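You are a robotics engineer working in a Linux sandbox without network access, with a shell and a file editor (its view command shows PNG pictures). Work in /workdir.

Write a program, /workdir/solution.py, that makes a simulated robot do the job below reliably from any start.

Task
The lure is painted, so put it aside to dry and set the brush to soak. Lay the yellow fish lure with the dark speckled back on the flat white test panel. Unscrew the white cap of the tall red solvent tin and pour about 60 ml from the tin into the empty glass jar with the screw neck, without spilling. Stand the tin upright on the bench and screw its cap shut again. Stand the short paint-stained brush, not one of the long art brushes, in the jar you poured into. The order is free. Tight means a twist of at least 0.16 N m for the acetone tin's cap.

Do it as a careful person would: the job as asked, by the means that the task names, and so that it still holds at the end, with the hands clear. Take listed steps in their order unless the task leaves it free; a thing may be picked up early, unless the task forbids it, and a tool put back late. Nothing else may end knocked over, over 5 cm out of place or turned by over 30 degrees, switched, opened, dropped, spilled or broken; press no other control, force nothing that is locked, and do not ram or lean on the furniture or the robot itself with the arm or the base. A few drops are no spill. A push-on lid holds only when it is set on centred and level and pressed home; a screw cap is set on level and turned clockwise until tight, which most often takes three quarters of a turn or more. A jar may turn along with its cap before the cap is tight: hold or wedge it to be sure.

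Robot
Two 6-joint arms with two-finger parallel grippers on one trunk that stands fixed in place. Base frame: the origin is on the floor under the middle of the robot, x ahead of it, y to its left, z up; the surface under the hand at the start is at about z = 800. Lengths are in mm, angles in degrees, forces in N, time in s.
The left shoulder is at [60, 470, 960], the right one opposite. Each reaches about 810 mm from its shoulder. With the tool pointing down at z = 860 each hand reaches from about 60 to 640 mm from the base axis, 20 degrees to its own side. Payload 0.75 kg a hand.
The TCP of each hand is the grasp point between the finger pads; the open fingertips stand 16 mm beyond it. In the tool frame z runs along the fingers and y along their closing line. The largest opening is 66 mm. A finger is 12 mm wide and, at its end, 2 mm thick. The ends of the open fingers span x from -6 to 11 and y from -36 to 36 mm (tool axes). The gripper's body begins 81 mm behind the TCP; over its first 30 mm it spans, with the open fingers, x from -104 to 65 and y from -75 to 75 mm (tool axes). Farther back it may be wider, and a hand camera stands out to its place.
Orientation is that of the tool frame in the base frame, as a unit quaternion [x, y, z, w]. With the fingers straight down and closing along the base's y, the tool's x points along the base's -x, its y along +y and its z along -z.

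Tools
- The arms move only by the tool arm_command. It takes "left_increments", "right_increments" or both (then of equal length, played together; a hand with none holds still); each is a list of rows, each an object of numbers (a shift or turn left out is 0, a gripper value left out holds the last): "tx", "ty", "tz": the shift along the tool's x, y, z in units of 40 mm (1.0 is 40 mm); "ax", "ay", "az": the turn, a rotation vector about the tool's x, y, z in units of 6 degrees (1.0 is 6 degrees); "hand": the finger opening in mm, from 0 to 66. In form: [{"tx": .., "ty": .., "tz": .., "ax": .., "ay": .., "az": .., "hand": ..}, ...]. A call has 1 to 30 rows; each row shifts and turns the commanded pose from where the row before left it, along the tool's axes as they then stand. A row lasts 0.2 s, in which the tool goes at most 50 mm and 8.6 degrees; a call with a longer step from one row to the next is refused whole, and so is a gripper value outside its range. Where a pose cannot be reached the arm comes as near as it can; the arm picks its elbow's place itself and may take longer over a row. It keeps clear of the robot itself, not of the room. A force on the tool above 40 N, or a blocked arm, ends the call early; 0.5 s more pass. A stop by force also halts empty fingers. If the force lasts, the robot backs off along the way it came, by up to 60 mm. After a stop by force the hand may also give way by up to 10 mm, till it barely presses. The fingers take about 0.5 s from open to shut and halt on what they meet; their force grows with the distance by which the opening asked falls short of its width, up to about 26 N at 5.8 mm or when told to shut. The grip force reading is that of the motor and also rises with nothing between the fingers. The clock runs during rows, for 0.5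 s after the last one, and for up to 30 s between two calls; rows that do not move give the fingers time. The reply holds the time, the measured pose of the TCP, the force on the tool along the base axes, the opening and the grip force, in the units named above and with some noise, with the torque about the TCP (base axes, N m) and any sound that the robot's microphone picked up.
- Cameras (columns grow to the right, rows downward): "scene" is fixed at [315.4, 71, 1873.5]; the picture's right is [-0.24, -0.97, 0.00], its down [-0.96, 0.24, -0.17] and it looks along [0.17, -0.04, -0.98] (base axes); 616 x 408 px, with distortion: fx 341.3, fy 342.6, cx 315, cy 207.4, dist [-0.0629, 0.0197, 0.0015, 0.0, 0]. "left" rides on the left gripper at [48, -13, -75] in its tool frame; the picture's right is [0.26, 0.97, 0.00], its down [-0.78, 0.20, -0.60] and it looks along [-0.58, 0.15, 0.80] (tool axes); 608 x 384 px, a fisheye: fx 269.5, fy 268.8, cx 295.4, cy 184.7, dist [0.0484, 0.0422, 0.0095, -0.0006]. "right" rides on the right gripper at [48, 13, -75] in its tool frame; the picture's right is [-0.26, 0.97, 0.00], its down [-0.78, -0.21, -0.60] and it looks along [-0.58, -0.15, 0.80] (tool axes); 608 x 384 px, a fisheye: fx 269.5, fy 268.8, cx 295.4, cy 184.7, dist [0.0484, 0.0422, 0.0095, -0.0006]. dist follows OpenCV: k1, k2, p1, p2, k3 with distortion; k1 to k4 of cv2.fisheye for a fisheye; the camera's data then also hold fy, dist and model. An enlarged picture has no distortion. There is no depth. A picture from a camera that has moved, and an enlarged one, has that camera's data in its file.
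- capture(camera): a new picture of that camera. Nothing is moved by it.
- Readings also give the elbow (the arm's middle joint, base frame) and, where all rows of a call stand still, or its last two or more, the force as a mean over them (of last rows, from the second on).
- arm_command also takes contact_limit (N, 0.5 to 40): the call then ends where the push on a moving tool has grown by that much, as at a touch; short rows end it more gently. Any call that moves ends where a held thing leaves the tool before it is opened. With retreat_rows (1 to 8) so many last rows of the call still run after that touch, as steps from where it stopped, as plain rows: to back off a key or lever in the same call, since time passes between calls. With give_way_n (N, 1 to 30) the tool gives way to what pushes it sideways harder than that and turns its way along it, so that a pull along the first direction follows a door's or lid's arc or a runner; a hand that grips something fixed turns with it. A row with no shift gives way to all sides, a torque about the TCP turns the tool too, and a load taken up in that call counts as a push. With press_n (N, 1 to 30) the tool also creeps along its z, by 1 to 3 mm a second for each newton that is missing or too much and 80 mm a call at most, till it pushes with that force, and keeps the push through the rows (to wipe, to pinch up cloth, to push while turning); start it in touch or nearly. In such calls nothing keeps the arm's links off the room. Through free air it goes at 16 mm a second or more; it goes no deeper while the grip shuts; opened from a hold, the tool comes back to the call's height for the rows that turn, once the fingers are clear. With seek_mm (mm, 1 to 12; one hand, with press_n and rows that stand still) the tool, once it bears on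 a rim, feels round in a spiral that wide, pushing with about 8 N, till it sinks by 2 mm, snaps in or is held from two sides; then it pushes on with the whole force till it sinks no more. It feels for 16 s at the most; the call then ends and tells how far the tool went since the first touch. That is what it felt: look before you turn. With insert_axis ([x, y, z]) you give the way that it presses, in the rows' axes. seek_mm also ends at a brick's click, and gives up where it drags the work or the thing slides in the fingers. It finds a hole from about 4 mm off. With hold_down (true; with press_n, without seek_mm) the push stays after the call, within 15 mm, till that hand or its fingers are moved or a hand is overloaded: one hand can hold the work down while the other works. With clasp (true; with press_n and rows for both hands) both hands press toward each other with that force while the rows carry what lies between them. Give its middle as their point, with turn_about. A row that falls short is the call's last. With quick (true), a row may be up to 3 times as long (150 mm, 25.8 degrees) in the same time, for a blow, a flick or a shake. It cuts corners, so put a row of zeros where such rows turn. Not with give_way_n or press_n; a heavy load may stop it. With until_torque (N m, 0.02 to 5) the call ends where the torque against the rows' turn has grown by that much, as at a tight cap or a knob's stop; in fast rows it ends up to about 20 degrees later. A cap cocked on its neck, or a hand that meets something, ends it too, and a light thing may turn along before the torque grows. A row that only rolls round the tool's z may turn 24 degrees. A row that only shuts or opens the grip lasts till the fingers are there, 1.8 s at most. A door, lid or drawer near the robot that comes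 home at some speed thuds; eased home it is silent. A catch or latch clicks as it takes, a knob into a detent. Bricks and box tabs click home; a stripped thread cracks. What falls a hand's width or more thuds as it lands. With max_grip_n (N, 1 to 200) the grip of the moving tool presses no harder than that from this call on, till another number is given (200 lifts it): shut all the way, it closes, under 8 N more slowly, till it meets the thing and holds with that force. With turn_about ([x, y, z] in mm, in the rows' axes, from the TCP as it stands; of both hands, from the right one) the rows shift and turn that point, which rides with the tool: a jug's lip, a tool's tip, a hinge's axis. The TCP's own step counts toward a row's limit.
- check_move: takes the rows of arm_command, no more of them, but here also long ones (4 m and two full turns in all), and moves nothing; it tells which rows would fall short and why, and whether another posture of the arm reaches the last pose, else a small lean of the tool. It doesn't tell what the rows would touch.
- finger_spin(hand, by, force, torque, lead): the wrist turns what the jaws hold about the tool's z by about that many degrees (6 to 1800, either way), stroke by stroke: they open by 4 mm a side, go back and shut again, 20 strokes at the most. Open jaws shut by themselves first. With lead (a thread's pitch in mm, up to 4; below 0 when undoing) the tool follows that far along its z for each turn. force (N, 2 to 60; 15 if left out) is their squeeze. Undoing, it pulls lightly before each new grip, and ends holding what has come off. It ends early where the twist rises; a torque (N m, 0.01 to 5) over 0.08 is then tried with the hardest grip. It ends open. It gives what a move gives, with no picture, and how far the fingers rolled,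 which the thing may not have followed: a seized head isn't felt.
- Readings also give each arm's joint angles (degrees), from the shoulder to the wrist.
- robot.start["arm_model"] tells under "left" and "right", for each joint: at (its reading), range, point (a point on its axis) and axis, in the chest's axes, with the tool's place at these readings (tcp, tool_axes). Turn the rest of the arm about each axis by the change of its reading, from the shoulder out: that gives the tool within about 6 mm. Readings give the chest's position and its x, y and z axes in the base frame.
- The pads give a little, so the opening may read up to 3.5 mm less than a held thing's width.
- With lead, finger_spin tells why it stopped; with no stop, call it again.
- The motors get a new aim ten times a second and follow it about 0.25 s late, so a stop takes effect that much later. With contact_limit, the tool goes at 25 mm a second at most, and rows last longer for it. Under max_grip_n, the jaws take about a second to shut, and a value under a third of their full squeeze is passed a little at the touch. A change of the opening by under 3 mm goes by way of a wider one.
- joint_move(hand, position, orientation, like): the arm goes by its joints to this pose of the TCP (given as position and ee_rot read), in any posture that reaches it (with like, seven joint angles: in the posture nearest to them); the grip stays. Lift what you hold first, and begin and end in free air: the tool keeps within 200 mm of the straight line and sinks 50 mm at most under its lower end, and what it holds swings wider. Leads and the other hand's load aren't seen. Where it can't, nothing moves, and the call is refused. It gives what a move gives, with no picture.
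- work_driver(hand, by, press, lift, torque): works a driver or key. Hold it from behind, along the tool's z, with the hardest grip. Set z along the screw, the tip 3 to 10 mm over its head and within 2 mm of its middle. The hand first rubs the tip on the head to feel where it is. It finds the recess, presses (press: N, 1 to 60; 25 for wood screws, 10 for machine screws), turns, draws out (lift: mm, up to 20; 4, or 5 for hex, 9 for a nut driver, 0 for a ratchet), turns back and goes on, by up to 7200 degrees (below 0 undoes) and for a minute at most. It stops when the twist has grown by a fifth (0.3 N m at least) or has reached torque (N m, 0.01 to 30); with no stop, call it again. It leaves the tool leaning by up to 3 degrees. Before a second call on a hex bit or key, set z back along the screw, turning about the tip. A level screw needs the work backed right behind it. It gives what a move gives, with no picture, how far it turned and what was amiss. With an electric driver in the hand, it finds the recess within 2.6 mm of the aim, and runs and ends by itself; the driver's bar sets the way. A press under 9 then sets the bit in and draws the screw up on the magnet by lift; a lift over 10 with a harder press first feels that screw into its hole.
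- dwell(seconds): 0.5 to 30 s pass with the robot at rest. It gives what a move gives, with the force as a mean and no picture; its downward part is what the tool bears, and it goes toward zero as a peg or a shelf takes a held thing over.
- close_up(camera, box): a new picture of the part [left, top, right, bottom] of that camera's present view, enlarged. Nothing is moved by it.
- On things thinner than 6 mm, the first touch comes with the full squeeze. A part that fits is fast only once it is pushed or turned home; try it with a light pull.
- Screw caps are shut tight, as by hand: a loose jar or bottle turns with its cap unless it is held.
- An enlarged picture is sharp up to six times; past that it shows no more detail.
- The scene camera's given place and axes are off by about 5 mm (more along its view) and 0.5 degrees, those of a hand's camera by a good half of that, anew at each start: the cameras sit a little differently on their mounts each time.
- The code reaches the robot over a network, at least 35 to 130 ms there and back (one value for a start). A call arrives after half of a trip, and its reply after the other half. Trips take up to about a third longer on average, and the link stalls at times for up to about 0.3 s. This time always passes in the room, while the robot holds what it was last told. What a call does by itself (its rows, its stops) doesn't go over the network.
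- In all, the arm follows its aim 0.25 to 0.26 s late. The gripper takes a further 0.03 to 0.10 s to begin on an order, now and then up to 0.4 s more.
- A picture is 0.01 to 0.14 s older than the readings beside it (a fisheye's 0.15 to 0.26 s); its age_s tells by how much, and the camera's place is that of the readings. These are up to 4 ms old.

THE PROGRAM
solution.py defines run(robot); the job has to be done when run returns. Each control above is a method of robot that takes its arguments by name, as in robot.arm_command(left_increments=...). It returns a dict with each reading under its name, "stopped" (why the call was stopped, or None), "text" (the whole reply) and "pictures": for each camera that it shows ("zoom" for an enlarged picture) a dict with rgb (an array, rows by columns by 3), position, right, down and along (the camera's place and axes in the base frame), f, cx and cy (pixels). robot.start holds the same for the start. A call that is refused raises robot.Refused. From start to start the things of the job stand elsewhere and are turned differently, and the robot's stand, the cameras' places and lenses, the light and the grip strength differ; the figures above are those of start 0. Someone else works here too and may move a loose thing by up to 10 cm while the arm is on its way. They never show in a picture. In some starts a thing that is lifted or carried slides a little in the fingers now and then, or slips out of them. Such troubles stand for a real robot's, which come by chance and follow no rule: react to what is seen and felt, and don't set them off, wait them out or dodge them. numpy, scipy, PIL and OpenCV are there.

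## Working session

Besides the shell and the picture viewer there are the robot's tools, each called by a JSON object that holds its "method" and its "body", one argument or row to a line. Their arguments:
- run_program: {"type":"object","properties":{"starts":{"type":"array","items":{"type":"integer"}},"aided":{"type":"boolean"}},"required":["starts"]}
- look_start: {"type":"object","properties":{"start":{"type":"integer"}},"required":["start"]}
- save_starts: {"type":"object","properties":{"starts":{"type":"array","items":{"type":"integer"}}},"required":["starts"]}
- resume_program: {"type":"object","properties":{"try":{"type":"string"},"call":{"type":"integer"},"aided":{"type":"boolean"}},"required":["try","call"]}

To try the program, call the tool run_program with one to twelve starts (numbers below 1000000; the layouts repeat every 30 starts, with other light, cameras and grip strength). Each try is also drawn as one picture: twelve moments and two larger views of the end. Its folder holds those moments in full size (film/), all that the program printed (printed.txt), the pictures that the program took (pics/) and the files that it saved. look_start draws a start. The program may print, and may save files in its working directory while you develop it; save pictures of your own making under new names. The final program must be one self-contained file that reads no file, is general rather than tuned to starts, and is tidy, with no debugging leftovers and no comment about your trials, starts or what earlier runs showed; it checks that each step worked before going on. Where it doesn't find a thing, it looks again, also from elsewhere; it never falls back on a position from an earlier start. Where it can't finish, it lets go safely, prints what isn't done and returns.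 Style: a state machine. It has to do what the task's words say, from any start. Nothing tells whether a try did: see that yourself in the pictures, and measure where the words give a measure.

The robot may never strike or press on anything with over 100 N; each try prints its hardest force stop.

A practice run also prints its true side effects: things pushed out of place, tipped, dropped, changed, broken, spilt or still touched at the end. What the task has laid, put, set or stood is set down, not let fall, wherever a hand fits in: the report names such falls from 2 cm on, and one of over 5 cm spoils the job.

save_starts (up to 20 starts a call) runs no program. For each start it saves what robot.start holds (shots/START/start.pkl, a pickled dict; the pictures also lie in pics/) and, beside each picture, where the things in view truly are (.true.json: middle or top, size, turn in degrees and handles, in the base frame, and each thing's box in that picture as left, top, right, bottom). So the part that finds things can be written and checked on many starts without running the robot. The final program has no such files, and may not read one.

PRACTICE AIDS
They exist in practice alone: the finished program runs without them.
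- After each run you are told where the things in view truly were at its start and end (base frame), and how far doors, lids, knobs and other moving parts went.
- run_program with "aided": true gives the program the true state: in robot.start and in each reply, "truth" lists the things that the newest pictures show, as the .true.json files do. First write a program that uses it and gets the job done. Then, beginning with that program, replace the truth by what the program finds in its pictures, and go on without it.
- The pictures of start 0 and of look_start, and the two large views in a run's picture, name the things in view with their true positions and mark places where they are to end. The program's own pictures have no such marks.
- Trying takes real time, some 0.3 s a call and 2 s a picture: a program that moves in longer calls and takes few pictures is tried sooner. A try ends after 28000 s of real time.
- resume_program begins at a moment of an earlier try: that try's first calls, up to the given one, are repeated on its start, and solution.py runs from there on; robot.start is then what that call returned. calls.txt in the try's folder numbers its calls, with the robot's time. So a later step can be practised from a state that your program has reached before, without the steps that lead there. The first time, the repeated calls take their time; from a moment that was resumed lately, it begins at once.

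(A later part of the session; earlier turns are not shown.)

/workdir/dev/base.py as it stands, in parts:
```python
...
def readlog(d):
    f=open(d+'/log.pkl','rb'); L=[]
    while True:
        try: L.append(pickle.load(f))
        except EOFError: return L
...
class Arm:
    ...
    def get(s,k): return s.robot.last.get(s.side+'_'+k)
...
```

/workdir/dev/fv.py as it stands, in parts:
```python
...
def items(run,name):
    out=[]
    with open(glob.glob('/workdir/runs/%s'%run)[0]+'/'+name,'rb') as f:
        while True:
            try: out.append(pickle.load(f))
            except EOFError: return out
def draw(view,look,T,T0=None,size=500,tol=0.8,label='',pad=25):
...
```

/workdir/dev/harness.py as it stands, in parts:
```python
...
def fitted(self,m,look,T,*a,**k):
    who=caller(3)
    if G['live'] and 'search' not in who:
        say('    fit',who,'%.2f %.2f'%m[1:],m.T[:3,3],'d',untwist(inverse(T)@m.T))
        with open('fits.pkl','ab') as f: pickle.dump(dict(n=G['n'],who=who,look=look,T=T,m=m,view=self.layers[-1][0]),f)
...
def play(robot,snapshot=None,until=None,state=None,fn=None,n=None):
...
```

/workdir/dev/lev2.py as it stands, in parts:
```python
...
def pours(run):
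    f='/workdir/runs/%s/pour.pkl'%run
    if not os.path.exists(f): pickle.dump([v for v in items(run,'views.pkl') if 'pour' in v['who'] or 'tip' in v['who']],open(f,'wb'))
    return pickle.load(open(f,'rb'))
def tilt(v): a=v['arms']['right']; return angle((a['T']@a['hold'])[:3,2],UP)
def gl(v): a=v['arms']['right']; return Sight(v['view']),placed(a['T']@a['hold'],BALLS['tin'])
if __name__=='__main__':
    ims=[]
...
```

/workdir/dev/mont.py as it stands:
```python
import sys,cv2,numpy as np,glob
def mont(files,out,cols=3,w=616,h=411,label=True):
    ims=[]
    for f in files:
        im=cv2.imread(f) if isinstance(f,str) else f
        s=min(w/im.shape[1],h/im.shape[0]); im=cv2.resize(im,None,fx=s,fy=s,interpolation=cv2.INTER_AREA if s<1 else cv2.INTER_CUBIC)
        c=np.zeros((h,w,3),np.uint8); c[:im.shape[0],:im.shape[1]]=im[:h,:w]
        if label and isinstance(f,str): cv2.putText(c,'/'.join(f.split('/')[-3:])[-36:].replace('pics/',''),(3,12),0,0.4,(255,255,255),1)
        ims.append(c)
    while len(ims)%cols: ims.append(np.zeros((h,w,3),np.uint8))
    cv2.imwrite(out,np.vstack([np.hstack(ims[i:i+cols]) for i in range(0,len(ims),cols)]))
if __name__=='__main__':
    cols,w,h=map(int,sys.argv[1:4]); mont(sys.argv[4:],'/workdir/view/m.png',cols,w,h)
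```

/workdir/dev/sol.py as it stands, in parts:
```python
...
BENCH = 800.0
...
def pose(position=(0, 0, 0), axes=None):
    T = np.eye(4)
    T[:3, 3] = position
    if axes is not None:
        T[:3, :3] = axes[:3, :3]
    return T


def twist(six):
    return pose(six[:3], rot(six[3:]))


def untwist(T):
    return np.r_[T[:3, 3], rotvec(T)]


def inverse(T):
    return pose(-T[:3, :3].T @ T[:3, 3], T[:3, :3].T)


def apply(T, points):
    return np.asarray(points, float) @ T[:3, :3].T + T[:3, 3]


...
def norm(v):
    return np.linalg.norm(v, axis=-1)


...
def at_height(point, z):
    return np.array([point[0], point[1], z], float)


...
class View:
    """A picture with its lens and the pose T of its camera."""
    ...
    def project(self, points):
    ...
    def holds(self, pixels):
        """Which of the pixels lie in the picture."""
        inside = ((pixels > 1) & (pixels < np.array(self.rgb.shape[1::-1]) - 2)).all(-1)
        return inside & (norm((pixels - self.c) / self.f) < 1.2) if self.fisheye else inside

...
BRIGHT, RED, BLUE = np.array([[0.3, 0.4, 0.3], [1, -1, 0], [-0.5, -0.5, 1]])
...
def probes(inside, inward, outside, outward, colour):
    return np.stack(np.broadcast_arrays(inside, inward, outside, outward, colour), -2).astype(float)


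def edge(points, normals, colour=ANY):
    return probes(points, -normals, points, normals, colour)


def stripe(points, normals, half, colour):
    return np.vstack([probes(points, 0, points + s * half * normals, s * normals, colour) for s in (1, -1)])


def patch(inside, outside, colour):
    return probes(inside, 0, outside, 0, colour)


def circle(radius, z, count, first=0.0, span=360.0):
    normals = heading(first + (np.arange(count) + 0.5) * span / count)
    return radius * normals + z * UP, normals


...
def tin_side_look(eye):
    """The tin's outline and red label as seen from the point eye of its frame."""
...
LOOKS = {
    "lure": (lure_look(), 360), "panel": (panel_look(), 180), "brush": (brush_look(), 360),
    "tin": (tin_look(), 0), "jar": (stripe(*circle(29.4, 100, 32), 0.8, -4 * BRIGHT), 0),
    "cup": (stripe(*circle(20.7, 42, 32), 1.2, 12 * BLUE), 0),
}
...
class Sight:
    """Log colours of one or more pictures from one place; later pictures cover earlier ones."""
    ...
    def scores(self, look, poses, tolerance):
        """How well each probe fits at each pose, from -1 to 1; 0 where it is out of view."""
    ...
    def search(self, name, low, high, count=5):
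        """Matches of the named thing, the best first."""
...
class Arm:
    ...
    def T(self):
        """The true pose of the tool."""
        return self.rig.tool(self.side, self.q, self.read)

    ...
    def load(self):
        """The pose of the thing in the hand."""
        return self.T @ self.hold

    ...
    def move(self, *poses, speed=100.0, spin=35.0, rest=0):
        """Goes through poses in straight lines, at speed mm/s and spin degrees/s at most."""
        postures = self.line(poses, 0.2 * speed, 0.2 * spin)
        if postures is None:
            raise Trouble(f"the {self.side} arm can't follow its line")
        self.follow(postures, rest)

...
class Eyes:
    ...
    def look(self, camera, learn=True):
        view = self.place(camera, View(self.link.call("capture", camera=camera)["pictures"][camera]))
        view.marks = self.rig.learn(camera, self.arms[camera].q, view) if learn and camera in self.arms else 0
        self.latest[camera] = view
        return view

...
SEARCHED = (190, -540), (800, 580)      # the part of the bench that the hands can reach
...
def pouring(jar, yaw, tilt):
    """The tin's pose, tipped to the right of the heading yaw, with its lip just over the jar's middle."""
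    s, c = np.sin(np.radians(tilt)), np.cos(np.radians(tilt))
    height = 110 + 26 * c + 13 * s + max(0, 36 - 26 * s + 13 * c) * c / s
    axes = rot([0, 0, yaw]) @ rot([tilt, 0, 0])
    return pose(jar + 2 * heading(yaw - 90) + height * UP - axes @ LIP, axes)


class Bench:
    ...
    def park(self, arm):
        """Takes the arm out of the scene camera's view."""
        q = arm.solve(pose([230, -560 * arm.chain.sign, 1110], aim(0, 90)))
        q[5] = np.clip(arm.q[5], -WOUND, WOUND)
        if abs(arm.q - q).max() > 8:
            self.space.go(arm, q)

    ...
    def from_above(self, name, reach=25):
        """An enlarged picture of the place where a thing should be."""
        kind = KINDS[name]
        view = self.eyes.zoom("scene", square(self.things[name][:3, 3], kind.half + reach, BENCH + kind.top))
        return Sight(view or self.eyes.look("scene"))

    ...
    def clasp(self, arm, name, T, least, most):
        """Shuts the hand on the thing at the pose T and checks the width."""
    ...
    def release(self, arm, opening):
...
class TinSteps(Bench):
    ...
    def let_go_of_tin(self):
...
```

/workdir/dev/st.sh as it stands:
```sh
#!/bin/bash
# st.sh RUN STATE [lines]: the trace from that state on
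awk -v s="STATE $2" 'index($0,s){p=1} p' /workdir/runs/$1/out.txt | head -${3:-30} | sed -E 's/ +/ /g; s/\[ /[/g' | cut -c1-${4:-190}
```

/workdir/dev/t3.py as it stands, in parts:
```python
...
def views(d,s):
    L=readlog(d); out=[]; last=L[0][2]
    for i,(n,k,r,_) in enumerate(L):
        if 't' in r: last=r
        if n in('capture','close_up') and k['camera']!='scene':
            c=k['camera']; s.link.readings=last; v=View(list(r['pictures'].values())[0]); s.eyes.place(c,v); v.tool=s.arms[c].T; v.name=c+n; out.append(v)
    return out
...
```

```bash
cd /workdir && dev/st.sh 038_start107 pour 30 200; echo; dev/st.sh 038_start100 take_tin 40 200 | cut -c1-190; dev/st.sh 038_start100 pour 22 200; python3 - <<'E'
import sys; sys.path.insert(0,'dev')
from base import readlog
L=readlog('runs/038_start107')
for n,k,r,i in L[-4:]:
    print(i,n,len(k.get('right_increments',[])),r['text'][:400].replace('\n',' | '))
E
sed -n 95,112p runs/037_start107/calls.txt
```

```text
STATE pour call 101 t 176.1 cpu 17
 102 182 go/travel l p[228.9 560.1 1111.1] e1.6 q[-28 -30 108 0 101 166] w29.6 F12/7 M0.03/-0.01 cap[233,560,1103,6,1]e[4,1,-1] 
 search jar ['0.94', '0.00', '0.00', '0.00'] [427.6 -131.7] 0 err [-3.4 1.3]
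 104 187 pour/carry r p[360.1 -53. 965.9] e53.0 q[58 19 128 11 -58 -2] w23.6 F36/35 M0.03/-0.04 tin[377,-36,887,-29,4]e[22,22,-81] brush[387,-57,803,4,16] cap[232,560,1102,6,1]e[4,1,-1] 
 105 194 go/travel l p[478.5 268.5 1011.6] e222.7 q[8 18 87 48 78 -17] w29.6 F18/-4 M-0.27/-0.05 brush[387,-58,803,5,16] cap[480,262,1006,165,47]e[2,-2,0] 
 106 197 go/travel l p[483.8 72.8 906.3] e1.2 q[26 43 76 74 66 -113] w29.6 F19/3 M-0.18/-0.07 tin[377,-36,887,-29,3]e[21,21,-80] brush[387,-59,803,6,16] cap[485,65,902,63,66]e[2,-1,-1] 
TROUBLE pour the right hand has lost its load
STATE stand_tin call 106 t 197.4 cpu 17

STATE take_tin call 58 t 102.5 cpu 17
 search tin ['0.95', '0.19'] [384.5 -92. ] 0 err [-0.5 -1. ]
 60 104 take_tin/grip r p[227.1 -559.9 1108.8] e3.4 q[-29 -31 109 2 102 84] w66.0 F2/1 M0.01/0.00 
 61 108 go/travel r p[475.4 -446.8 1039.8] e1.3 q[4 -16 128 -11 14 42] w66.0 F9/8 M-0.02/-0.06 
 62 109 take_tin/go/travel/jump r p[488.1 -337.4 996.1] e118.6 q[14 -5 134 -15 -15 28] w66.0 F7/7 M0.02/-0.03 
 63 112 go/travel r p[340.2 -163.6 884.1] e1.6 q[36 25 146 -22 -74 -1] w66.0 F8/7 M-0.02/-0.04 
 64 look take_tin/tin_ahead right marks 0
 fit take_tin/tin_ahead 0.85 1.00 [384.9 -96.8 800. ] d [-4. -2.8 0. 0. 0. 0. ]
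 65 114 take_tin/move r p[359.2 -139.9 883.8] e0.4 q[38 26 140 -20 -69 0] w66.0 F12/6 M0.02/0.11 
 66 look take_tin/tin_ahead right marks 0
 fit take_tin/tin_ahead 0.89 1.00 [384.8 -96.6 800. ] d [0.1 0.2 0. 0. 0. 0. ]
 67 116 take_tin/move r p[387.6 -91.1 884.1] e0.5 q[42 30 129 -17 -61 2] w66.0 F13/6 M0.01/0.13 
 68 117 take_tin/clasp/grip r p[388.1 -91. 883.4] e1.0 q[42 30 129 -17 -62 2] w47.8 F11/7 M0.03/0.01 
 69 121 ground_tin/carry r p[320.4 85.1 899.6] e3.3 q[64 37 104 2 -43 -4] w47.4 F14/5 M-0.02/-0.07 tin[316,84,904,-172,1]e[-1,5,2] cap[315,83,983,-172,1] 
 70 122 ground_tin/nudge r p[323. 86.2 891.6] e0.5 q[64 39 104 2 -44 -5] w47.4 F16/6 M-0.02/0.09 tin[318,85,896,-172,1]e[-2,5,2] cap[317,84,975,-172,1] 
 71 123 touch/move r p[323.1 86. 888. ] e0.4 q[64 39 104 2 -45 -5] w47.4 F16/6 M-0.04/0.10 tin[318,85,892,-172,1]e[-2,5,1] cap[318,83,972,-172,1] 
 72 123 touch/move r p[323.6 86.8 885.8] e1.2 q[64 40 103 2 -45 -5] w47.4 F14/6 M0.00/0.08 tin[319,85,890,-172,1]e[-2,4,2] cap[318,84,969,-172,1] 
 73 124 touch/move r p[323.5 86.6 883. ] e1.1 q[64 40 103 2 -46 -5] w47.4 F15/6 M-0.02/0.02 tin[319,85,887,-172,1]e[-1,4,1] cap[318,84,966,-172,1] 
 74 125 touch/move r p[324.2 86.9 882.5] e3.5 q[64 40 103 2 -46 -5] w47.4 F16/8 M0.01/-0.04 tin[319,86,886,-172,1]e[-2,5,1] 
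 75 126 touch/move r p[324.6 88. 882.3] e6.4 q[64 41 103 2 -46 -5] w47.4 F16/8 M-0.01/0.01 tin[320,87,886,-171,0]e[-2,5,1] cap[320,86,966,-171,0] 
 76 126 release/ease r p[324.4 88.2 882.3] e1.0 q[64 41 103 2 -46 -5] w47.4 F5/-4 M0.00/-0.04 cap[320,87,966,-171,0] 
 77 128 regrip_tin/release/grip r p[324.6 88.2 883. ] e1.7 q[64 41 103 2 -46 -5] w60.4 F5/-2 M0.00/-0.04 cap[320,87,965,-171,0] 
 78 129 regrip_tin/clasp/grip r p[324.7 88.2 883.1] e1.8 q[64 41 103 2 -46 -5] w47.4 F3/-0 M-0.03/-0.09 cap[320,87,966,-171,0] 
 79 130 touch/move r p[324.8 88.2 883.1] e4.7 q[64 41 103 2 -47 -5] w47.4 F16/9 M-0.03/-0.11 
 80 130 touch/move r p[325.3 89.5 883.1] e7.9 q[64 41 102 2 -47 -5] w47.4 F19/11 M-0.01/-0.11 tin[321,88,886,-171,0]e[-2,4,0] cap[321,88,965,-171,0] 
STATE uncap call 80 t 130.3 cpu 18
 81 132 grip_cap/release/grip l p[227.2 557.8 1109.1] e3.7 q[-28 -30 109 -1 102 49] w49.8 F6/2 M0.03/-0.05 tin[321,89,886,-171,0]e[-2,4,0] cap[321,89,965,-171,0] 
 82 138 go/travel l p[388.8 229.7 1064.7] e166.2 q[36 10 77 -1 93 -115] w49.8 F15/-5 M0.04/-0.10 tin[321,90,886,-171,0]e[-3,5,0] cap[321,90,965,-171,0] 
 83 141 go/travel l p[321. 82.9 1021.9] e1.5 q[56 22 67 -1 91 -166] w49.8 F15/-3 M0.04/-0.04 
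 84 look uncap/grip_cap/cap_top left marks 40
 fit uncap/grip_cap/cap_top 0.73 1.00 [321.3 87.4 977.7] d [-2.8 3. 0.8 0. 0. 0. ]
 85 143 grip_cap/move l p[321.3 87.9 983.7] e1.0 q[56 22 75 -1 84 -166] w49.8 F21/3 M0.04/-0.01 
 86 look uncap/grip_cap/cap_top left marks 34
 fit uncap/grip_cap/cap_top 0.59 0.99 [321. 87.8 976.1] d [-0.4 0.2 -1.6 0. 0. 0. ]
 87 144 settle/nudge l p[321.3 88.2 977.2] e2.1 q[56 22 76 -1 82 -166] w49.8 F7/6 M0.00/-0.03 
 88 146 settle/nudge l p[320.5 87.8 975.2] e0.3 q[56 22 76 -1 82 -166] w49.8 F5/5 M-0.01/0.02 
 89 147 grip_cap/clasp/grip l p[320.8 88. 974.7] e0.9 q[56 22 76 -1 82 -166] w29.2 F15/12 M0.11/-0.03 
 90 148 grip_cap/ease l p[320.8 88.1 974.8] e0.5 q[56 22 77 -1 82 -166] w29.2 F8/-8 M0.05/-0.11 cap[321,90,966,-171,0]e[0,2,-1] 
 91 154 uncap/roll l p[318.8 86.9 977.5] e2.6 q[56 22 76 -1 83 82] w29.2 F8/-6 M-0.07/-0.04 tin[320,89,886,-167,0]e[-4,3,0] cap[321,89,968,77,0]e[2,2,-1] 
 92 157 uncap/roll l p[319. 87.1 978.6] e2.4 q[56 22 76 -1 83 165] w29.2 F14/-12 M-0.08/-0.02 cap[320,89,969,160,0]e[1,2,-2] 
STATE pour call 106 t 181.3 cpu 19
 107 187 go/travel l p[229.5 559.8 1111.2] e1.4 q[-28 -30 108 -1 102 166] w29.2 F12/7 M-0.03/-0.02 cap[228,562,1102,-142,1]e[-2,2,-1] 
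 search jar ['0.84', '0.00', '0.00', '0.00'] [422.8 -295.8] 0 err [-0.2 -0.8]
 109 193 pour/carry r p[387.5 -206.2 913.7] e4.2 q[50 18 146 30 -69 -12] w45.2 F17/-14 M-0.02/0.09 tin[373,-207,911,154,5]e[-9,2,-6] cap[227,561,1101,-142,1]e[-1,1,-1] 
 110 199 go/travel l p[641.9 359.2 1088.4] e104.4 q[16 13 90 -53 21 108] w29.2 F15/-1 M0.40/0.08 tin[372,-207,912,154,5]e[-10,2,-5] cap[651,361,1083,85,65]e[2,2,-2] 
 111 201 go/travel l p[649. 258.1 1067.9] e2.2 q[23 19 88 -61 9 101] w29.2 F14/3 M0.41/0.06 cap[658,257,1063,66,69]e[2,1,-2] 
 112 202 pour/go/travel/jump l p[609.1 102.8 1019.6] e167.2 q[32 29 83 -73 -7 91] w29.2 F14/6 M0.33/0.06 cap[616,98,1015,33,71]e[1,0,-2] 
 113 203 pour/go/travel/jump l p[596.7 78.6 1010.4] e30.3 q[33 30 83 -74 -10 88] w29.2 F14/6 M0.38/0.08 cap[603,73,1006,28,71]e[1,-1,-2] 
 114 205 go/travel l p[420. -83.7 904.2] e1.6 q[47 44 76 -91 -35 71] w29.2 F18/4 M0.43/0.08 tin[372,-207,913,154,5]e[-10,2,-5] cap[419,-92,899,-37,67]e[-2,-1,-2] 
 fit pour/confirm/shows 0.83 1.00 [422.8 -295.8 800. ] d [0. 0. 0. 0. 0. 0.]
 116 210 pour/move r p[394.1 -220.4 927.7] e1.6 q[41 17 148 13 -72 52] w45.2 F8/7 M0.26/-0.04 tin[380,-220,927,177,60]e[-10,5,-2] 
 117 look pour/tip left marks 22
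 118 close_up tin[380,-220,926,177,60]e[-10,5,-3]
 fit pour/tip/__init__ 0.62 0.95 [423.4 -295.8 800.5] d [0. -0.6 0.5 0. 0. 0. ]
 fit pour/tip/check_aim/confirm/shows 0.36 0.99 [422.7 -295.3 800. ] d [-0.2 0.5 0. 0. 0. 0. ]
 fit pour/tip/check_aim 0.59 1.00 [339. -157.9 880.9] d [-17.3 0. -9.5 -0. 5.5 -0. ]
 120 214 level/move r p[403.4 -222.7 920.1] e0.6 q[43 22 146 19 -79 60] w45.2 F12/8 M0.23/0.13 tin[389,-221,918,-179,69]e[1,1,1] cap[419,-93,898,-37,67]e[1,0,-2] 
 GAUGE [0.0, 0] tilt 68.1
 fit pour/tip/check_aim/confirm/shows 0.22 0.98 [422.4 -295.3 800. ] d [-0.2 0. 0. 0. 0. 0. ]
 fit pour/tip/check_aim 0.64 1.00 [353.4 -150.5 885.2] d [-0.3 0. 0.9 0. -0.2 0. ]
 123 216 level/move r p[403. -220.9 923.9] e0.9 q[43 21 146 20 -78 65] w45.2 F14/-14 M0.16/0.01 tin[388,-220,923,-174,74]e[1,0,2] cap[418,-93,898,-37,67]e[1,0,-2] 
 GAUGE [0.0, 0] tilt 73.1
103 close_up 0 6.45 times; it has an f, cx and cy of its own
104 arm_command 21 t: 186.8 | left_position: [230.8, 561.0, 1110.4] | left_ee_rot: [0.993, 0.118, 0.002, -0.002] | left_contact_force: [7.2, 2.4, 3.6] | left_moment: [0.2, -0.15, 0.03] | left_grip_width: 29.6 | left_finger_force: 33.4 | left_joint angles: [-27.9, -30.5, 0.0, 108.7, -0.1, 101.5, 165.6] | left_elbow: [-29.0, 423.0, 1248.8] | right_position: [361.4, -54.4, 969.9] | right_ee_rot: [-0.271, 0.652, 0.31, 0.637] | right_contact_
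105 arm_command 0 t: 193.6 | left_position: [480.6, 267.4, 1010.7] | left_ee_rot: [0.099, 0.911, -0.4, 0.005] | left_contact_force: [-17.6, 4.0, -3.6] | left_moment: [0.13, 0.21, -0.27] | left_grip_width: 29.6 | left_finger_force: 32.9 | left_joint angles: [7.5, 18.0, 0.0, 87.4, 48.4, 78.2, -17.0] | left_elbow: [208.1, 451.0, 1227.0] | right_position: [361.8, -53.8, 969.5] | right_ee_rot: [-0.271, 0.651, 0.31, 0.637] | right_contact_for
106 arm_command 0 t: 197.4 | left_position: [484.9, 71.4, 904.7] | left_ee_rot: [0.65, 0.538, -0.416, 0.34] | left_contact_force: [-16.6, 8.8, 3.1] | left_moment: [0.09, 0.04, -0.18] | left_grip_width: 29.6 | left_finger_force: 33.0 | left_joint angles: [25.7, 43.4, 0.0, 76.2, 73.8, 66.0, -112.6] | left_elbow: [285.0, 362.2, 1137.0] | right_position: [362.0, -53.6, 969.4] | right_ee_rot: [-0.272, 0.651, 0.31, 0.638] | right_contact_forc
95 166.2 s arm_command
96 167.1 s arm_command
97 173.7 s arm_command
98 176.4 s arm_command
99 177.9 s arm_command
100 179.3 s arm_command
101 184.9 s arm_command
102 185.2 s close_up
103 190.3 s arm_command
104 197.0 s arm_command
105 200.8 s arm_command
106 201.0 s close_up
107 205.3 s arm_command
108 205.4 s capture
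109 205.7 s close_up
110 206.0 s close_up
111 209.0 s arm_command
112 209.1 s close_up
```

```bash
cd /workdir; cat > dev/x6.py <<'E'
from harness import *
def exp(J):
    A=J.right
    J.eyes.look('right',learn=False)
    J.park(J.left)
    for h in (97,110,125,138):
        J.release(A,60)
        A.move(pose(at_height(A.T[:3,3],BENCH+h),A.T),speed=40)
        J.clasp(A,'tin',J.things['tin'],30,55)
        J.eyes.look('right',learn=False)
    J.let_go_of_tin()
    J.from_above('tin'); J.from_above('tin',120)
E
cat > solution.py <<'E'
import sys; sys.path.insert(0,'/workdir/dev')
from x6 import *
def run(robot): play(robot,snapshot='038_start107/s101_pour',fn=exp)
E
ls runs/038_start107 runs/038_start100 | tr '\n' ' '
python3 - <<'E'
import re,glob,collections
W=collections.defaultdict(list)
for f in glob.glob('/workdir/runs/03[2356]_*/out.txt'):
    st=None
    for l in open(f):
        if l.startswith('STATE'): st=l.split()[1]
        m=re.search(r' ([lr]) p\[.* w([\d.]+) ',l)
        if m and 'release' not in l:
            if (st,m[1]) in(('lay_lure','l'),('soak_brush','r'),('pour','l'),('pour','r'),('seat_cap','l'),('stand_tin','r'),('tighten','l'),('uncap','l')): W[st,m[1]].append(float(m[2]))
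for k,v in W.items(): print(k,sorted(set(v))[:12])
E
```

```text
runs/038_start100: big.pkl calls.txt film film.png fits.pkl log.pkl out.txt pics printed.txt s037_find_lure.pkl s039_pick_lure.pkl s048_lay_lure.pkl s055_find_lure.pkl s058_take_tin.pkl s080_uncap.pkl s106_pour.pkl s155_stand_tin.pkl solution.py views.pkl  runs/038_start107: big.pkl calls.txt film film.png fits.pkl log.pkl out.txt pics printed.txt s038_find_lure.pkl s040_pick_lure.pkl s049_lay_lure.pkl s056_find_lure.pkl s061_take_tin.pkl s076_uncap.pkl s101_pour.pkl s106_stand_tin.pkl solution.py views.pkl ('lay_lure', 'l') [36.7, 36.9, 37.1, 37.4, 37.8, 38.0, 38.1, 38.2, 38.4, 38.6, 38.7, 38.8]
('uncap', 'l') [0.0, 29.0, 29.1, 29.2, 29.3, 29.4, 29.5, 29.6, 29.7, 29.8, 29.9, 30.1]
('pour', 'l') [29.0, 29.2, 29.3, 29.4, 29.5, 29.6, 29.7, 29.8, 29.9]
('pour', 'r') [44.3, 44.6, 45.9, 46.1, 46.2, 46.3, 46.4, 46.5, 46.6, 46.7, 46.8, 46.9]
('stand_tin', 'r') [43.7, 44.0, 44.3, 45.8, 45.9, 46.1, 46.2, 46.3, 46.4, 46.5, 46.6, 46.7]
('seat_cap', 'l') [29.0, 29.2, 29.3, 29.4, 29.5, 29.6, 29.7, 29.8, 29.9]
('tighten', 'l') [29.0, 29.1, 29.2, 29.3, 29.4, 29.5, 29.6, 29.7, 29.8, 29.9, 49.6, 49.8]
('soak_brush', 'r') [2.4, 2.5, 2.6, 2.7, 2.8, 2.9, 3.0]
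```

{"method": "resume_program", "body": {
  "try": "038_start107",
  "call": 101,
  "aided": true
}}

```text
start 107: the program ran to its end; ended at 214 s after 30 calls; force stops 0; side effects: acetone/cap is still touched; picture: runs/039_start107/film.png
truly, at the start (base frame, mm): yellow zander lure middle [511.0, 289.0, 810.0], turned -95.0 degrees; white test panel middle [676.0, 282.0, 802.0], turned -21.0 degrees; acetone tin middle [373.0, 134.0, 886.0], turned -12.0 degrees; waste paint jar middle [431.0, -133.0, 850.0], turned -85.0 degrees; painting bench top top [745.0, 300.0, 800.0], turned -90.0 degrees; stained paint brush middle [391.0, -34.0, 803.0], turned -33.0 degrees; acetone tin's cap middle [373.0, 134.0, 965.0], turned -12.0 degrees; rinsing tub's lid middle [673.0, 501.0, 887.0], turned -90.0 degrees; china pot of red paint middle [590.0, -40.0, 815.0], turned -90.0 degrees; plastic mixing cup middle [585.0, 65.0, 821.0], turned -90.0 degrees; rinsing tub middle [673.0, 501.0, 843.0], turned -90.0 degrees; plastic mixing cup middle [630.0, 120.0, 821.0], turned -90.0 degrees
truly, at the end (base frame, mm): yellow zander lure middle [683.0, 279.0, 814.0], turned -19.0 degrees; white test panel middle [676.0, 282.0, 802.0], turned -21.0 degrees; acetone tin middle [370.0, 135.0, 886.0], turned -12.0 degrees; waste paint jar middle [431.0, -133.0, 850.0], turned -85.0 degrees; painting bench top top [745.0, 300.0, 800.0], turned -90.0 degrees; stained paint brush middle [391.0, -34.0, 803.0], turned -33.0 degrees; acetone tin's cap middle [231.0, 559.0, 1102.0], turned 6.0 degrees
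```

```bash
cd /workdir/dev && cat > t28.py <<'E'
from fv import *
np.set_printoptions(precision=1,suppress=True,linewidth=200)
V=items('039_start107','views.pkl'); ims=[]
h0=V[0]['arms']['right']['hold']
for v in V:
    view=v['view']
    if v['camera']=='right':
        a=v['arms']['right']; tin=a['T']@a['hold']
        look=tin_side_look(apply(inverse(tin),view.eye))
        ims.append(draw(view,look,tin,pad=400,size=608))
        print(v['n'],a['w'],inverse(a['hold'])[:3,3])
    else: ims.append(view.rgb[...,::-1].astype(np.uint8))
mont(ims,'/workdir/view/m.png',3,500,330)
E
python3 t28.py
```

```text
102 47.1 [ 6.9 -0.5 83.5]
108 47.3 [ 4.  -0.5 94.5]
113 47.7 [  2.2   0.7 109.5]
118 47.9 [  0.3   0.8 124.2]
123 47.4 [ -0.1   2.  137.8]
```

View /workdir/view/m.png

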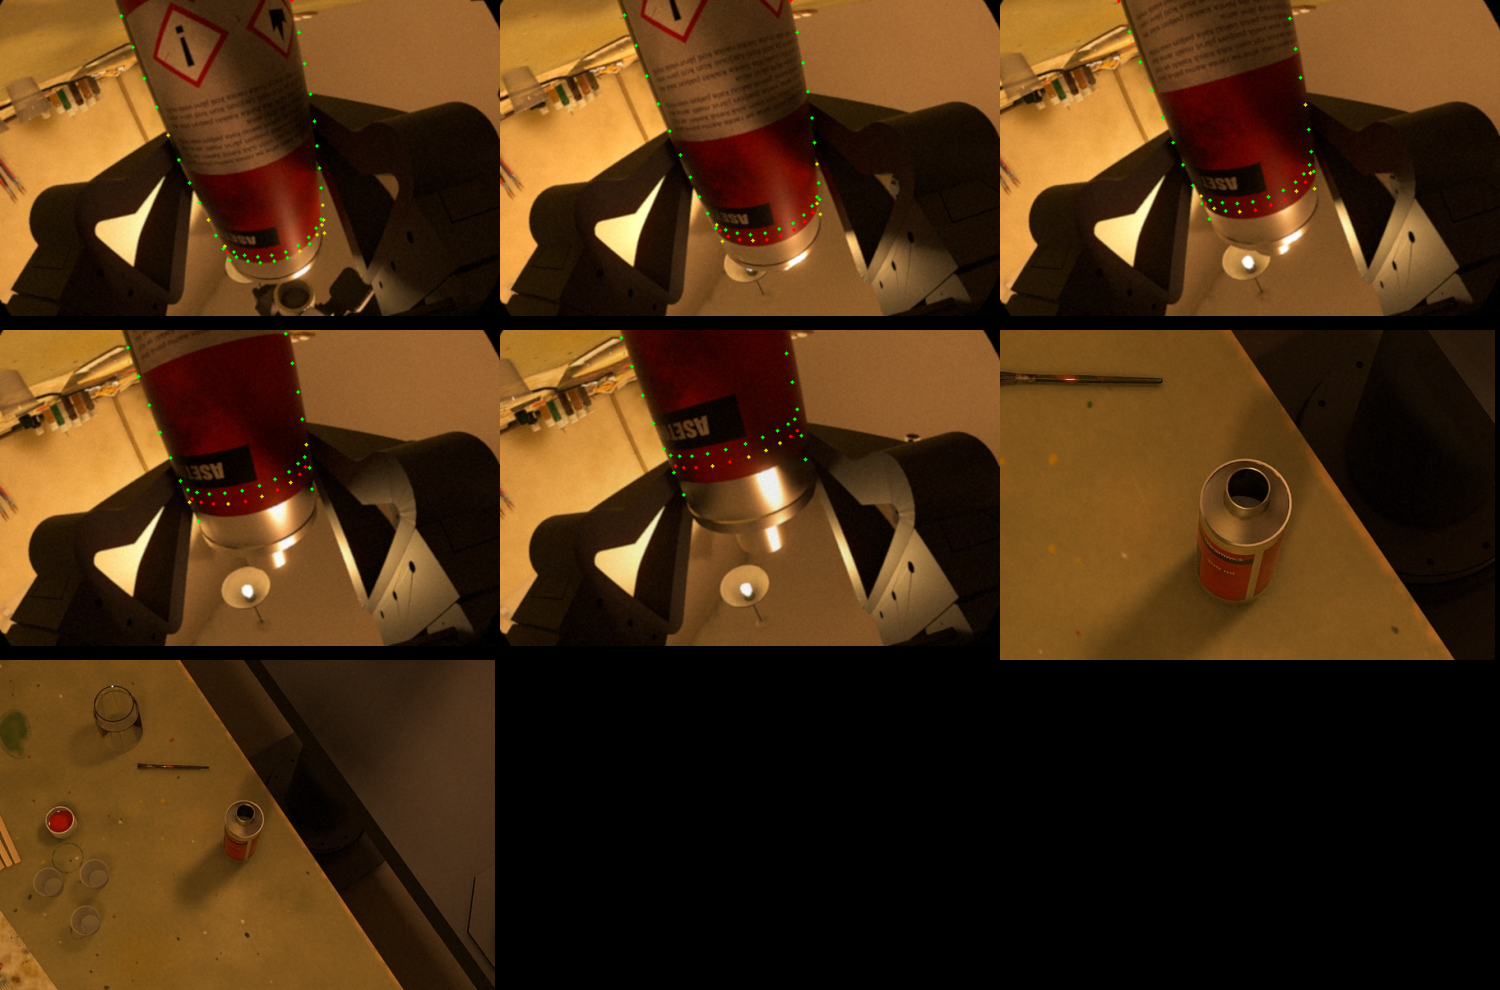

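```bash
cd /workdir/dev && cat > t29.py <<'E'
from lev2 import *
import os
np.set_printoptions(precision=2,suppress=True,linewidth=200)
f='/workdir/runs/opentins.pkl'
if not os.path.exists(f):
    out=[]
    for d in sorted(glob.glob('/workdir/runs/03[23568]_*')+glob.glob('/workdir/runs/026_*')):
        run=d.split('/')[-1]
        try: P=pours(run)
        except Exception as e: continue
        for v in P:
            a=v['arms']['right']; tin=a['T']@a['hold']
            if v['camera']=='scene' and tilt(v)<5 and v['view'].holds(v['view'].project(apply(tin,np.vstack([circle(28,146,24)[0],circle(18,172,24)[0]])))).mean()>.85: out.append((run,v['view'],tin))
    v=items('039_start107','views.pkl')[-2]; out.append(('039_start107',v['view'],v['things']['tin']))
    pickle.dump(out,open(f,'wb'))
D=pickle.load(open(f,'rb'))
if __name__=='__main__':
    parts=[edge(*circle(11.5,172,24),-3*BRIGHT),patch(circle(5,172,12)[0],circle(18,172,12)[0],-3*BRIGHT),stripe(*circle(25.5,146,24),0.7,4*BRIGHT),edge(*circle(26,146,24),4*BLUE),edge(*circle(26,146,24))]
    look=np.vstack(parts); ims=[]
    for run,view,tin in D:
        S=Sight(view); m=S.fit(look,pose(tin[:3,3]),[14,14,0,0,0,0],steps=15)
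        print(run,'%.2f %.2f'%m[1:],(m.T-tin)[:2,3].round(),[np.array([S.scores(p,m.T[None],t).mean() for p in parts]) for t in (2.5,1)])
        ims.append(draw(view,look[::3],m.T,label=run[9:]))
    mont(ims[:24],'/workdir/view/m.png',6,220,220)
E
python3 t29.py
```

```text
026_start15 0.00 0.97 [2. 4.] [array([0.91, 0.71, 0.19, 0.29, 0.65]), array([0.96, 0.71, 0.2 , 0.28, 0.61])]
026_start20 0.13 0.93 [-1. -0.] [array([0.72, 0.76, 0.29, 0.43, 0.75]), array([0.91, 0.76, 0.35, 0.27, 0.64])]
026_start21 0.40 0.99 [-2.  0.] [array([0.94, 0.49, 0.72, 0.33, 0.89]), array([0.98, 0.49, 0.67, 0.35, 0.9 ])]
026_start25 0.29 0.99 [-3.  3.] [array([0.9 , 0.47, 0.53, 0.16, 0.81]), array([0.95, 0.47, 0.54, 0.41, 0.82])]
032_start28 0.10 0.99 [-6. -4.] [array([0.94, 0.78, 0.02, 0.56, 0.91]), array([ 1.  ,  0.78, -0.03,  0.42,  0.91])]
032_start29 0.37 0.99 [-4.  2.] [array([0.91, 0.77, 0.31, 0.37, 0.81]), array([0.96, 0.77, 0.47, 0.51, 0.89])]
032_start43 0.31 0.99 [-2. -2.] [array([0.78, 0.38, 0.51, 0.51, 0.93]), array([0.97, 0.38, 0.49, 0.51, 0.92])]
032_start5 0.32 0.99 [2. 0.] [array([0.98, 0.49, 0.46, 0.61, 0.93]), array([0.98, 0.49, 0.38, 0.47, 0.89])]
032_start54 0.53 0.99 [-0.  2.] [array([0.98, 0.83, 0.63, 0.48, 0.88]), array([1.  , 0.83, 0.61, 0.68, 0.86])]
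033_start64 0.37 0.96 [-5.  3.] [array([0.63, 0.81, 0.42, 0.34, 0.84]), array([0.89, 0.81, 0.5 , 0.47, 0.86])]
033_start66 0.28 0.99 [ 4. -2.] [array([0.92, 0.95, 0.35, 0.69, 0.86]), array([0.99, 0.95, 0.31, 0.49, 0.84])]
033_start68 0.23 0.92 [1. 1.] [array([0.54, 0.74, 0.32, 0.28, 0.76]), array([0.86, 0.74, 0.4 , 0.14, 0.7 ])]
033_start70 0.02 0.91 [0. 2.] [array([0.78, 0.88, 0.05, 0.27, 0.57]), array([0.97, 0.88, 0.18, 0.16, 0.6 ])]
033_start71 0.35 0.95 [-1.  2.] [array([0.78, 0.82, 0.47, 0.34, 0.84]), array([0.9 , 0.82, 0.46, 0.32, 0.84])]
035_start73 0.44 0.99 [-3. -3.] [array([0.97, 0.51, 0.52, 0.45, 0.89]), array([0.98, 0.51, 0.57, 0.55, 0.97])]
035_start75 0.34 0.99 [0. 2.] [array([0.89, 0.46, 0.46, 0.57, 0.87]), array([0.97, 0.46, 0.47, 0.62, 0.86])]
035_start77 0.37 0.99 [-3.  0.] [array([0.84, 0.75, 0.56, 0.2 , 0.69]), array([0.98, 0.75, 0.55, 0.47, 0.75])]
035_start79 0.40 0.99 [6. 6.] [array([0.64, 0.74, 0.67, 0.42, 0.9 ]), array([0.79, 0.74, 0.69, 0.24, 0.82])]
036_start85 0.36 0.99 [2. 3.] [array([0.8 , 0.41, 0.52, 0.47, 0.94]), array([0.81, 0.41, 0.54, 0.63, 0.96])]
036_start88 0.30 0.99 [-1. -2.] [array([0.98, 0.68, 0.32, 0.42, 0.92]), array([0.99, 0.68, 0.44, 0.44, 0.85])]
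036_start89 0.34 0.99 [-6. -1.] [array([0.88, 0.65, 0.49, 0.45, 0.94]), array([0.97, 0.65, 0.46, 0.49, 0.94])]
036_start90 0.00 0.99 [1. 5.] [array([1.  , 0.9 , 0.16, 0.1 , 0.66]), array([0.99, 0.9 , 0.22, 0.16, 0.59])]
036_start92 0.10 0.99 [ 1. -0.] [array([0.63, 0.54, 0.23, 0.3 , 0.9 ]), array([0.89, 0.54, 0.25, 0.47, 0.79])]
039_start107 0.59 0.99 [-2. -0.] [array([0.95, 1.  , 0.75, 0.65, 0.71]), array([0.98, 1.  , 0.73, 0.67, 0.73])]
```

View /workdir/view/m.png

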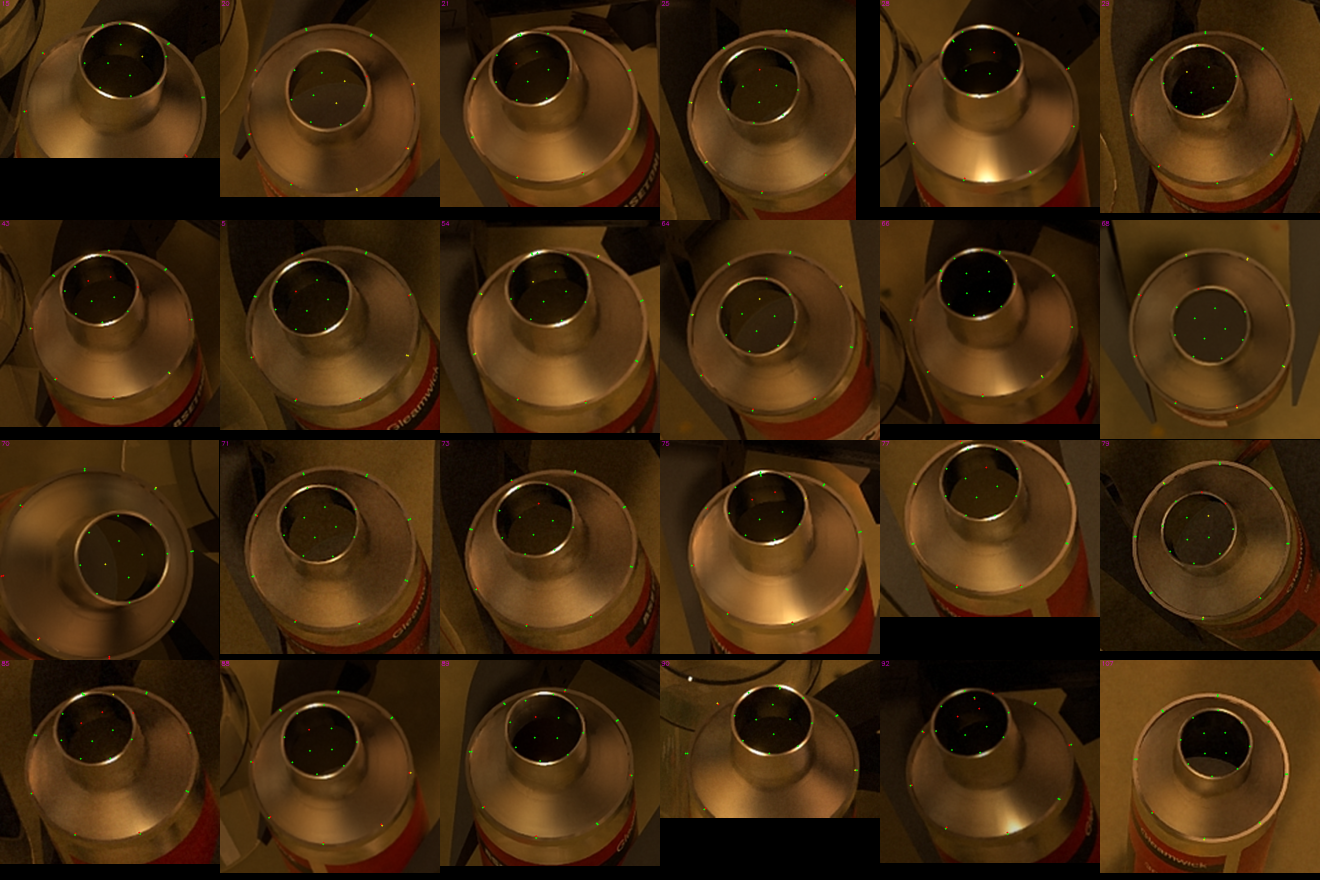

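```bash
cd /workdir/dev && cat > t30.py <<'E'
from t29 import *
import sol
L={'a':np.vstack([edge(*circle(11.5,172,24),-3*BRIGHT),stripe(*circle(12,172,16),0.6,4*BRIGHT),edge(*circle(26,146,16))]),
   'b':np.vstack([probes(circle(7,172,24)[0],0,circle(12,172,24)[0],0,-3*BRIGHT),edge(*circle(11.5,172,24),-3*BRIGHT),edge(*circle(26,146,24))]),
   'c':np.vstack([edge(*circle(11.5, 172, 36), -2 * BRIGHT), edge(*circle(26, 146, 36))])}
for k,l in L.items(): LOOKS[k]=(l,0)
R={k:[] for k in L}
v=items('039_start107','views.pkl')[-1]; D.append(('wide',v['view'],v['things']['tin']))
for run,view,tin in D:
    sol.BENCH=tin[2,3]
    for k in L:
        m=Sight(view).search(k,tin[:2,3]-120,tin[:2,3]+120)[0]; R[k].append(m.whole*(1 if norm((m.T-tin)[:2,3])<12 else -1))
for k in L: print(k,np.array(R[k]))
sol.BENCH=800.
R={k:[] for k in L}
for d in sorted(glob.glob('/workdir/runs/03[56]_*')):
    V=[]
    with open(d+'/views.pkl','rb') as f:
        try:
            for i in range(9): V.append(pickle.load(f)['view'])
        except EOFError: continue
    S=Sight(*V)
    for k in L: R[k].append(S.search(k,*SEARCHED,count=12)[0].whole)
for k in L: print('false',k,np.array(R[k]))
E
python3 t30.py 2>&1 | tail -20
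```

```text
a [0.75 0.78 0.88 0.87 0.87 0.92 0.87 0.89 0.84 0.85 0.86 0.78 0.78 0.86 0.9  0.87 0.82 0.87 0.88 0.93 0.88 0.82 0.86 0.88 0.64]
b [0.76 0.76 0.93 0.85 0.96 0.91 0.93 0.96 0.93 0.86 0.95 0.81 0.72 0.89 0.96 0.93 0.83 0.9  0.95 0.94 0.96 0.77 0.92 0.94 0.84]
c [0.6  0.66 0.91 0.75 0.89 0.8  0.88 0.9  0.9  0.79 0.94 0.66 0.59 0.75 0.85 0.85 0.73 0.78 0.87 0.89 0.9  0.63 0.88 0.82 0.72]
Traceback (most recent call last):
  File "/workdir/dev/t30.py", line 18, in <module>
    with open(d+'/views.pkl','rb') as f:
         ~~~~^^^^^^^^^^^^^^^^^^^^^
FileNotFoundError: [Errno 2] No such file or directory: '/workdir/runs/035_start78/views.pkl'
```

```bash
cd /workdir/dev && sed -i "s#glob.glob('/workdir/runs/03\[56\]_\*')#[x[:-10] for x in glob.glob('/workdir/runs/03[56]_*/views.pkl')]#" t30.py && python3 t30.py 2>&1 | tail -3
```

```text
false a [0.26 0.18 0.11 0.2  0.2  0.21 0.19 0.14 0.22 0.19 0.12 0.17 0.27 0.13 0.21 0.22 0.18 0.06 0.14 0.2  0.08 0.16 0.16]
false b [0.41 0.39 0.34 0.44 0.38 0.44 0.45 0.35 0.47 0.44 0.39 0.46 0.48 0.35 0.44 0.47 0.37 0.33 0.4  0.45 0.36 0.55 0.43]
false c [0.31 0.28 0.3  0.41 0.37 0.37 0.4  0.3  0.36 0.36 0.41 0.37 0.4  0.36 0.37 0.4  0.41 0.25 0.39 0.39 0.26 0.43 0.38]
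```

```bash
cd /workdir/dev && grep -h "search tin" ../runs/03[2356]_*/out.txt | sed "s/.*search tin \[//; s/\].*//; s/'//g" | awk -F', ' '{print $1 > "/tmp/a"; if ($2!="") print $2 > "/tmp/b"}'; sort /tmp/a | head -5 | tr '\n' ' '; echo; sort -r /tmp/b | head -5 | tr '\n' ' '; echo; cat > t31.py <<'E'
from lev2 import *
import json,time
np.set_printoptions(precision=2,suppress=True,linewidth=200)
def wide(S,tin):
    look=tin_side_look(apply(inverse(tin),S.eye))
    return S.fit(look,tin@pose(-26*UP),[24,0,42,0,18,0],(3,1.8,1.2,0.8),17,pivot=WAIST*UP)
def pic(run,n):
    j=json.load(open('/workdir/runs/%s/pics/%03d_zoom.json'%(run,n))); j['rgb']=cv2.imread('/workdir/runs/%s/pics/%03d_zoom.png'%(run,n))[...,::-1]; return View(j)
ims=[]
for run,jar,yaw,ns in (('037_start100',[423,-295,800],20,((144,60),(150,73),(160,81),(172,87))),('037_start107',[428,-132,800],45,((134,60),(141,73),(150,81),(166,88)))):
    for n,t in ns:
        v=pic(run,n); S=Sight(v); tin=pouring(np.array(jar,float),yaw,t); t0=time.process_time(); m=wide(S,tin); dt=time.process_time()-t0
        look=tin_side_look(apply(inverse(tin),S.eye)); o=S.fit(look,tin,[18,0,30,0,14,0],(2.5,1.5,0.8),15,pivot=WAIST*UP)
        print(run,n,'%.2f'%m.whole,untwist(inverse(tin)@m.T),'old %.2f'%o.whole,untwist(inverse(tin)@o.T),'%.2fs'%dt); ims.append(draw(v,look,m.T,tin,pad=80))
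mont(ims,'/workdir/view/m.png',4,370,280)
T=[];F=[];E=[]
for d in sorted(glob.glob('/workdir/runs/03[2356]_*/views.pkl')):
    P=[v for v in pours(d.split('/')[-2]) if 'check_aim' in v['who']]
    for v in (P[0],P[-1]):
        a=v['arms']['right']; tin=a['T']@a['hold']; S=Sight(v['view']); m=wide(S,tin); T.append(m.whole)
        m2=wide(S,tin@pose(WAIST*UP)@twist([-8,0,45,0,9,0])@pose(-WAIST*UP)); E.append(norm(apply(m.T,LIP)-apply(m2.T,LIP)))
        F.append(max(wide(S,tin@pose(x)).whole for x in ([0,0,110],[55,0,0])))
print(np.sort(T)[:12],np.sort(E)[-8:],np.sort(F)[-12:])
E
python3 t31.py
```

```text
0.82 0.82 0.90 0.91 0.91 
0.98 0.98 0.98 0.98 0.98 
037_start100 144 0.38 [-23.05   0.   -38.72  -0.     3.82   0.  ] old 0.13 [-23.39   0.   -38.13   0.     4.49   0.  ] 0.24s
037_start100 150 0.51 [-25.96  -0.   -61.73   0.     5.78   0.  ] old 0.08 [-21.87   0.   -25.23  -0.     6.09   0.  ] 0.14s
037_start100 160 0.51 [-22.18   0.   -41.98   0.     5.22   0.  ] old 0.05 [-21.35   0.   -25.23   0.     6.09   0.  ] 0.14s
037_start100 172 0.51 [-23.19   0.   -40.7    0.     5.99   0.  ] old 0.05 [-15.61   0.    20.87  -0.     4.9    0.  ] 0.14s
037_start107 134 0.58 [-29.06   0.   -45.43   0.     6.26   0.  ] old 0.03 [-24.99   0.   -10.     0.     6.2    0.  ] 0.13s
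037_start107 141 0.67 [-25.24   0.   -49.72   0.     6.26   0.  ] old 0.04 [-23.09   0.   -21.08   0.     7.8    0.  ] 0.14s
037_start107 150 0.69 [-24.46  -0.   -49.42  -0.     6.03   0.  ] old 0.09 [-24.69  -0.   -28.9    0.     7.21  -0.  ] 0.17s
037_start107 166 0.70 [-22.8    0.   -47.5   -0.     4.99   0.  ] old 0.02 [-21.48   0.   -24.47  -0.     5.39   0.  ] 0.13s
[0.42 0.49 0.53 0.55 0.57 0.59 0.6  0.61 0.61 0.62 0.63 0.63] [1.19 1.24 1.27 1.28 1.48 1.82 3.21 3.33] [0.07 0.07 0.08 0.09 0.1  0.11 0.12 0.12 0.13 0.14 0.14 0.22]
```

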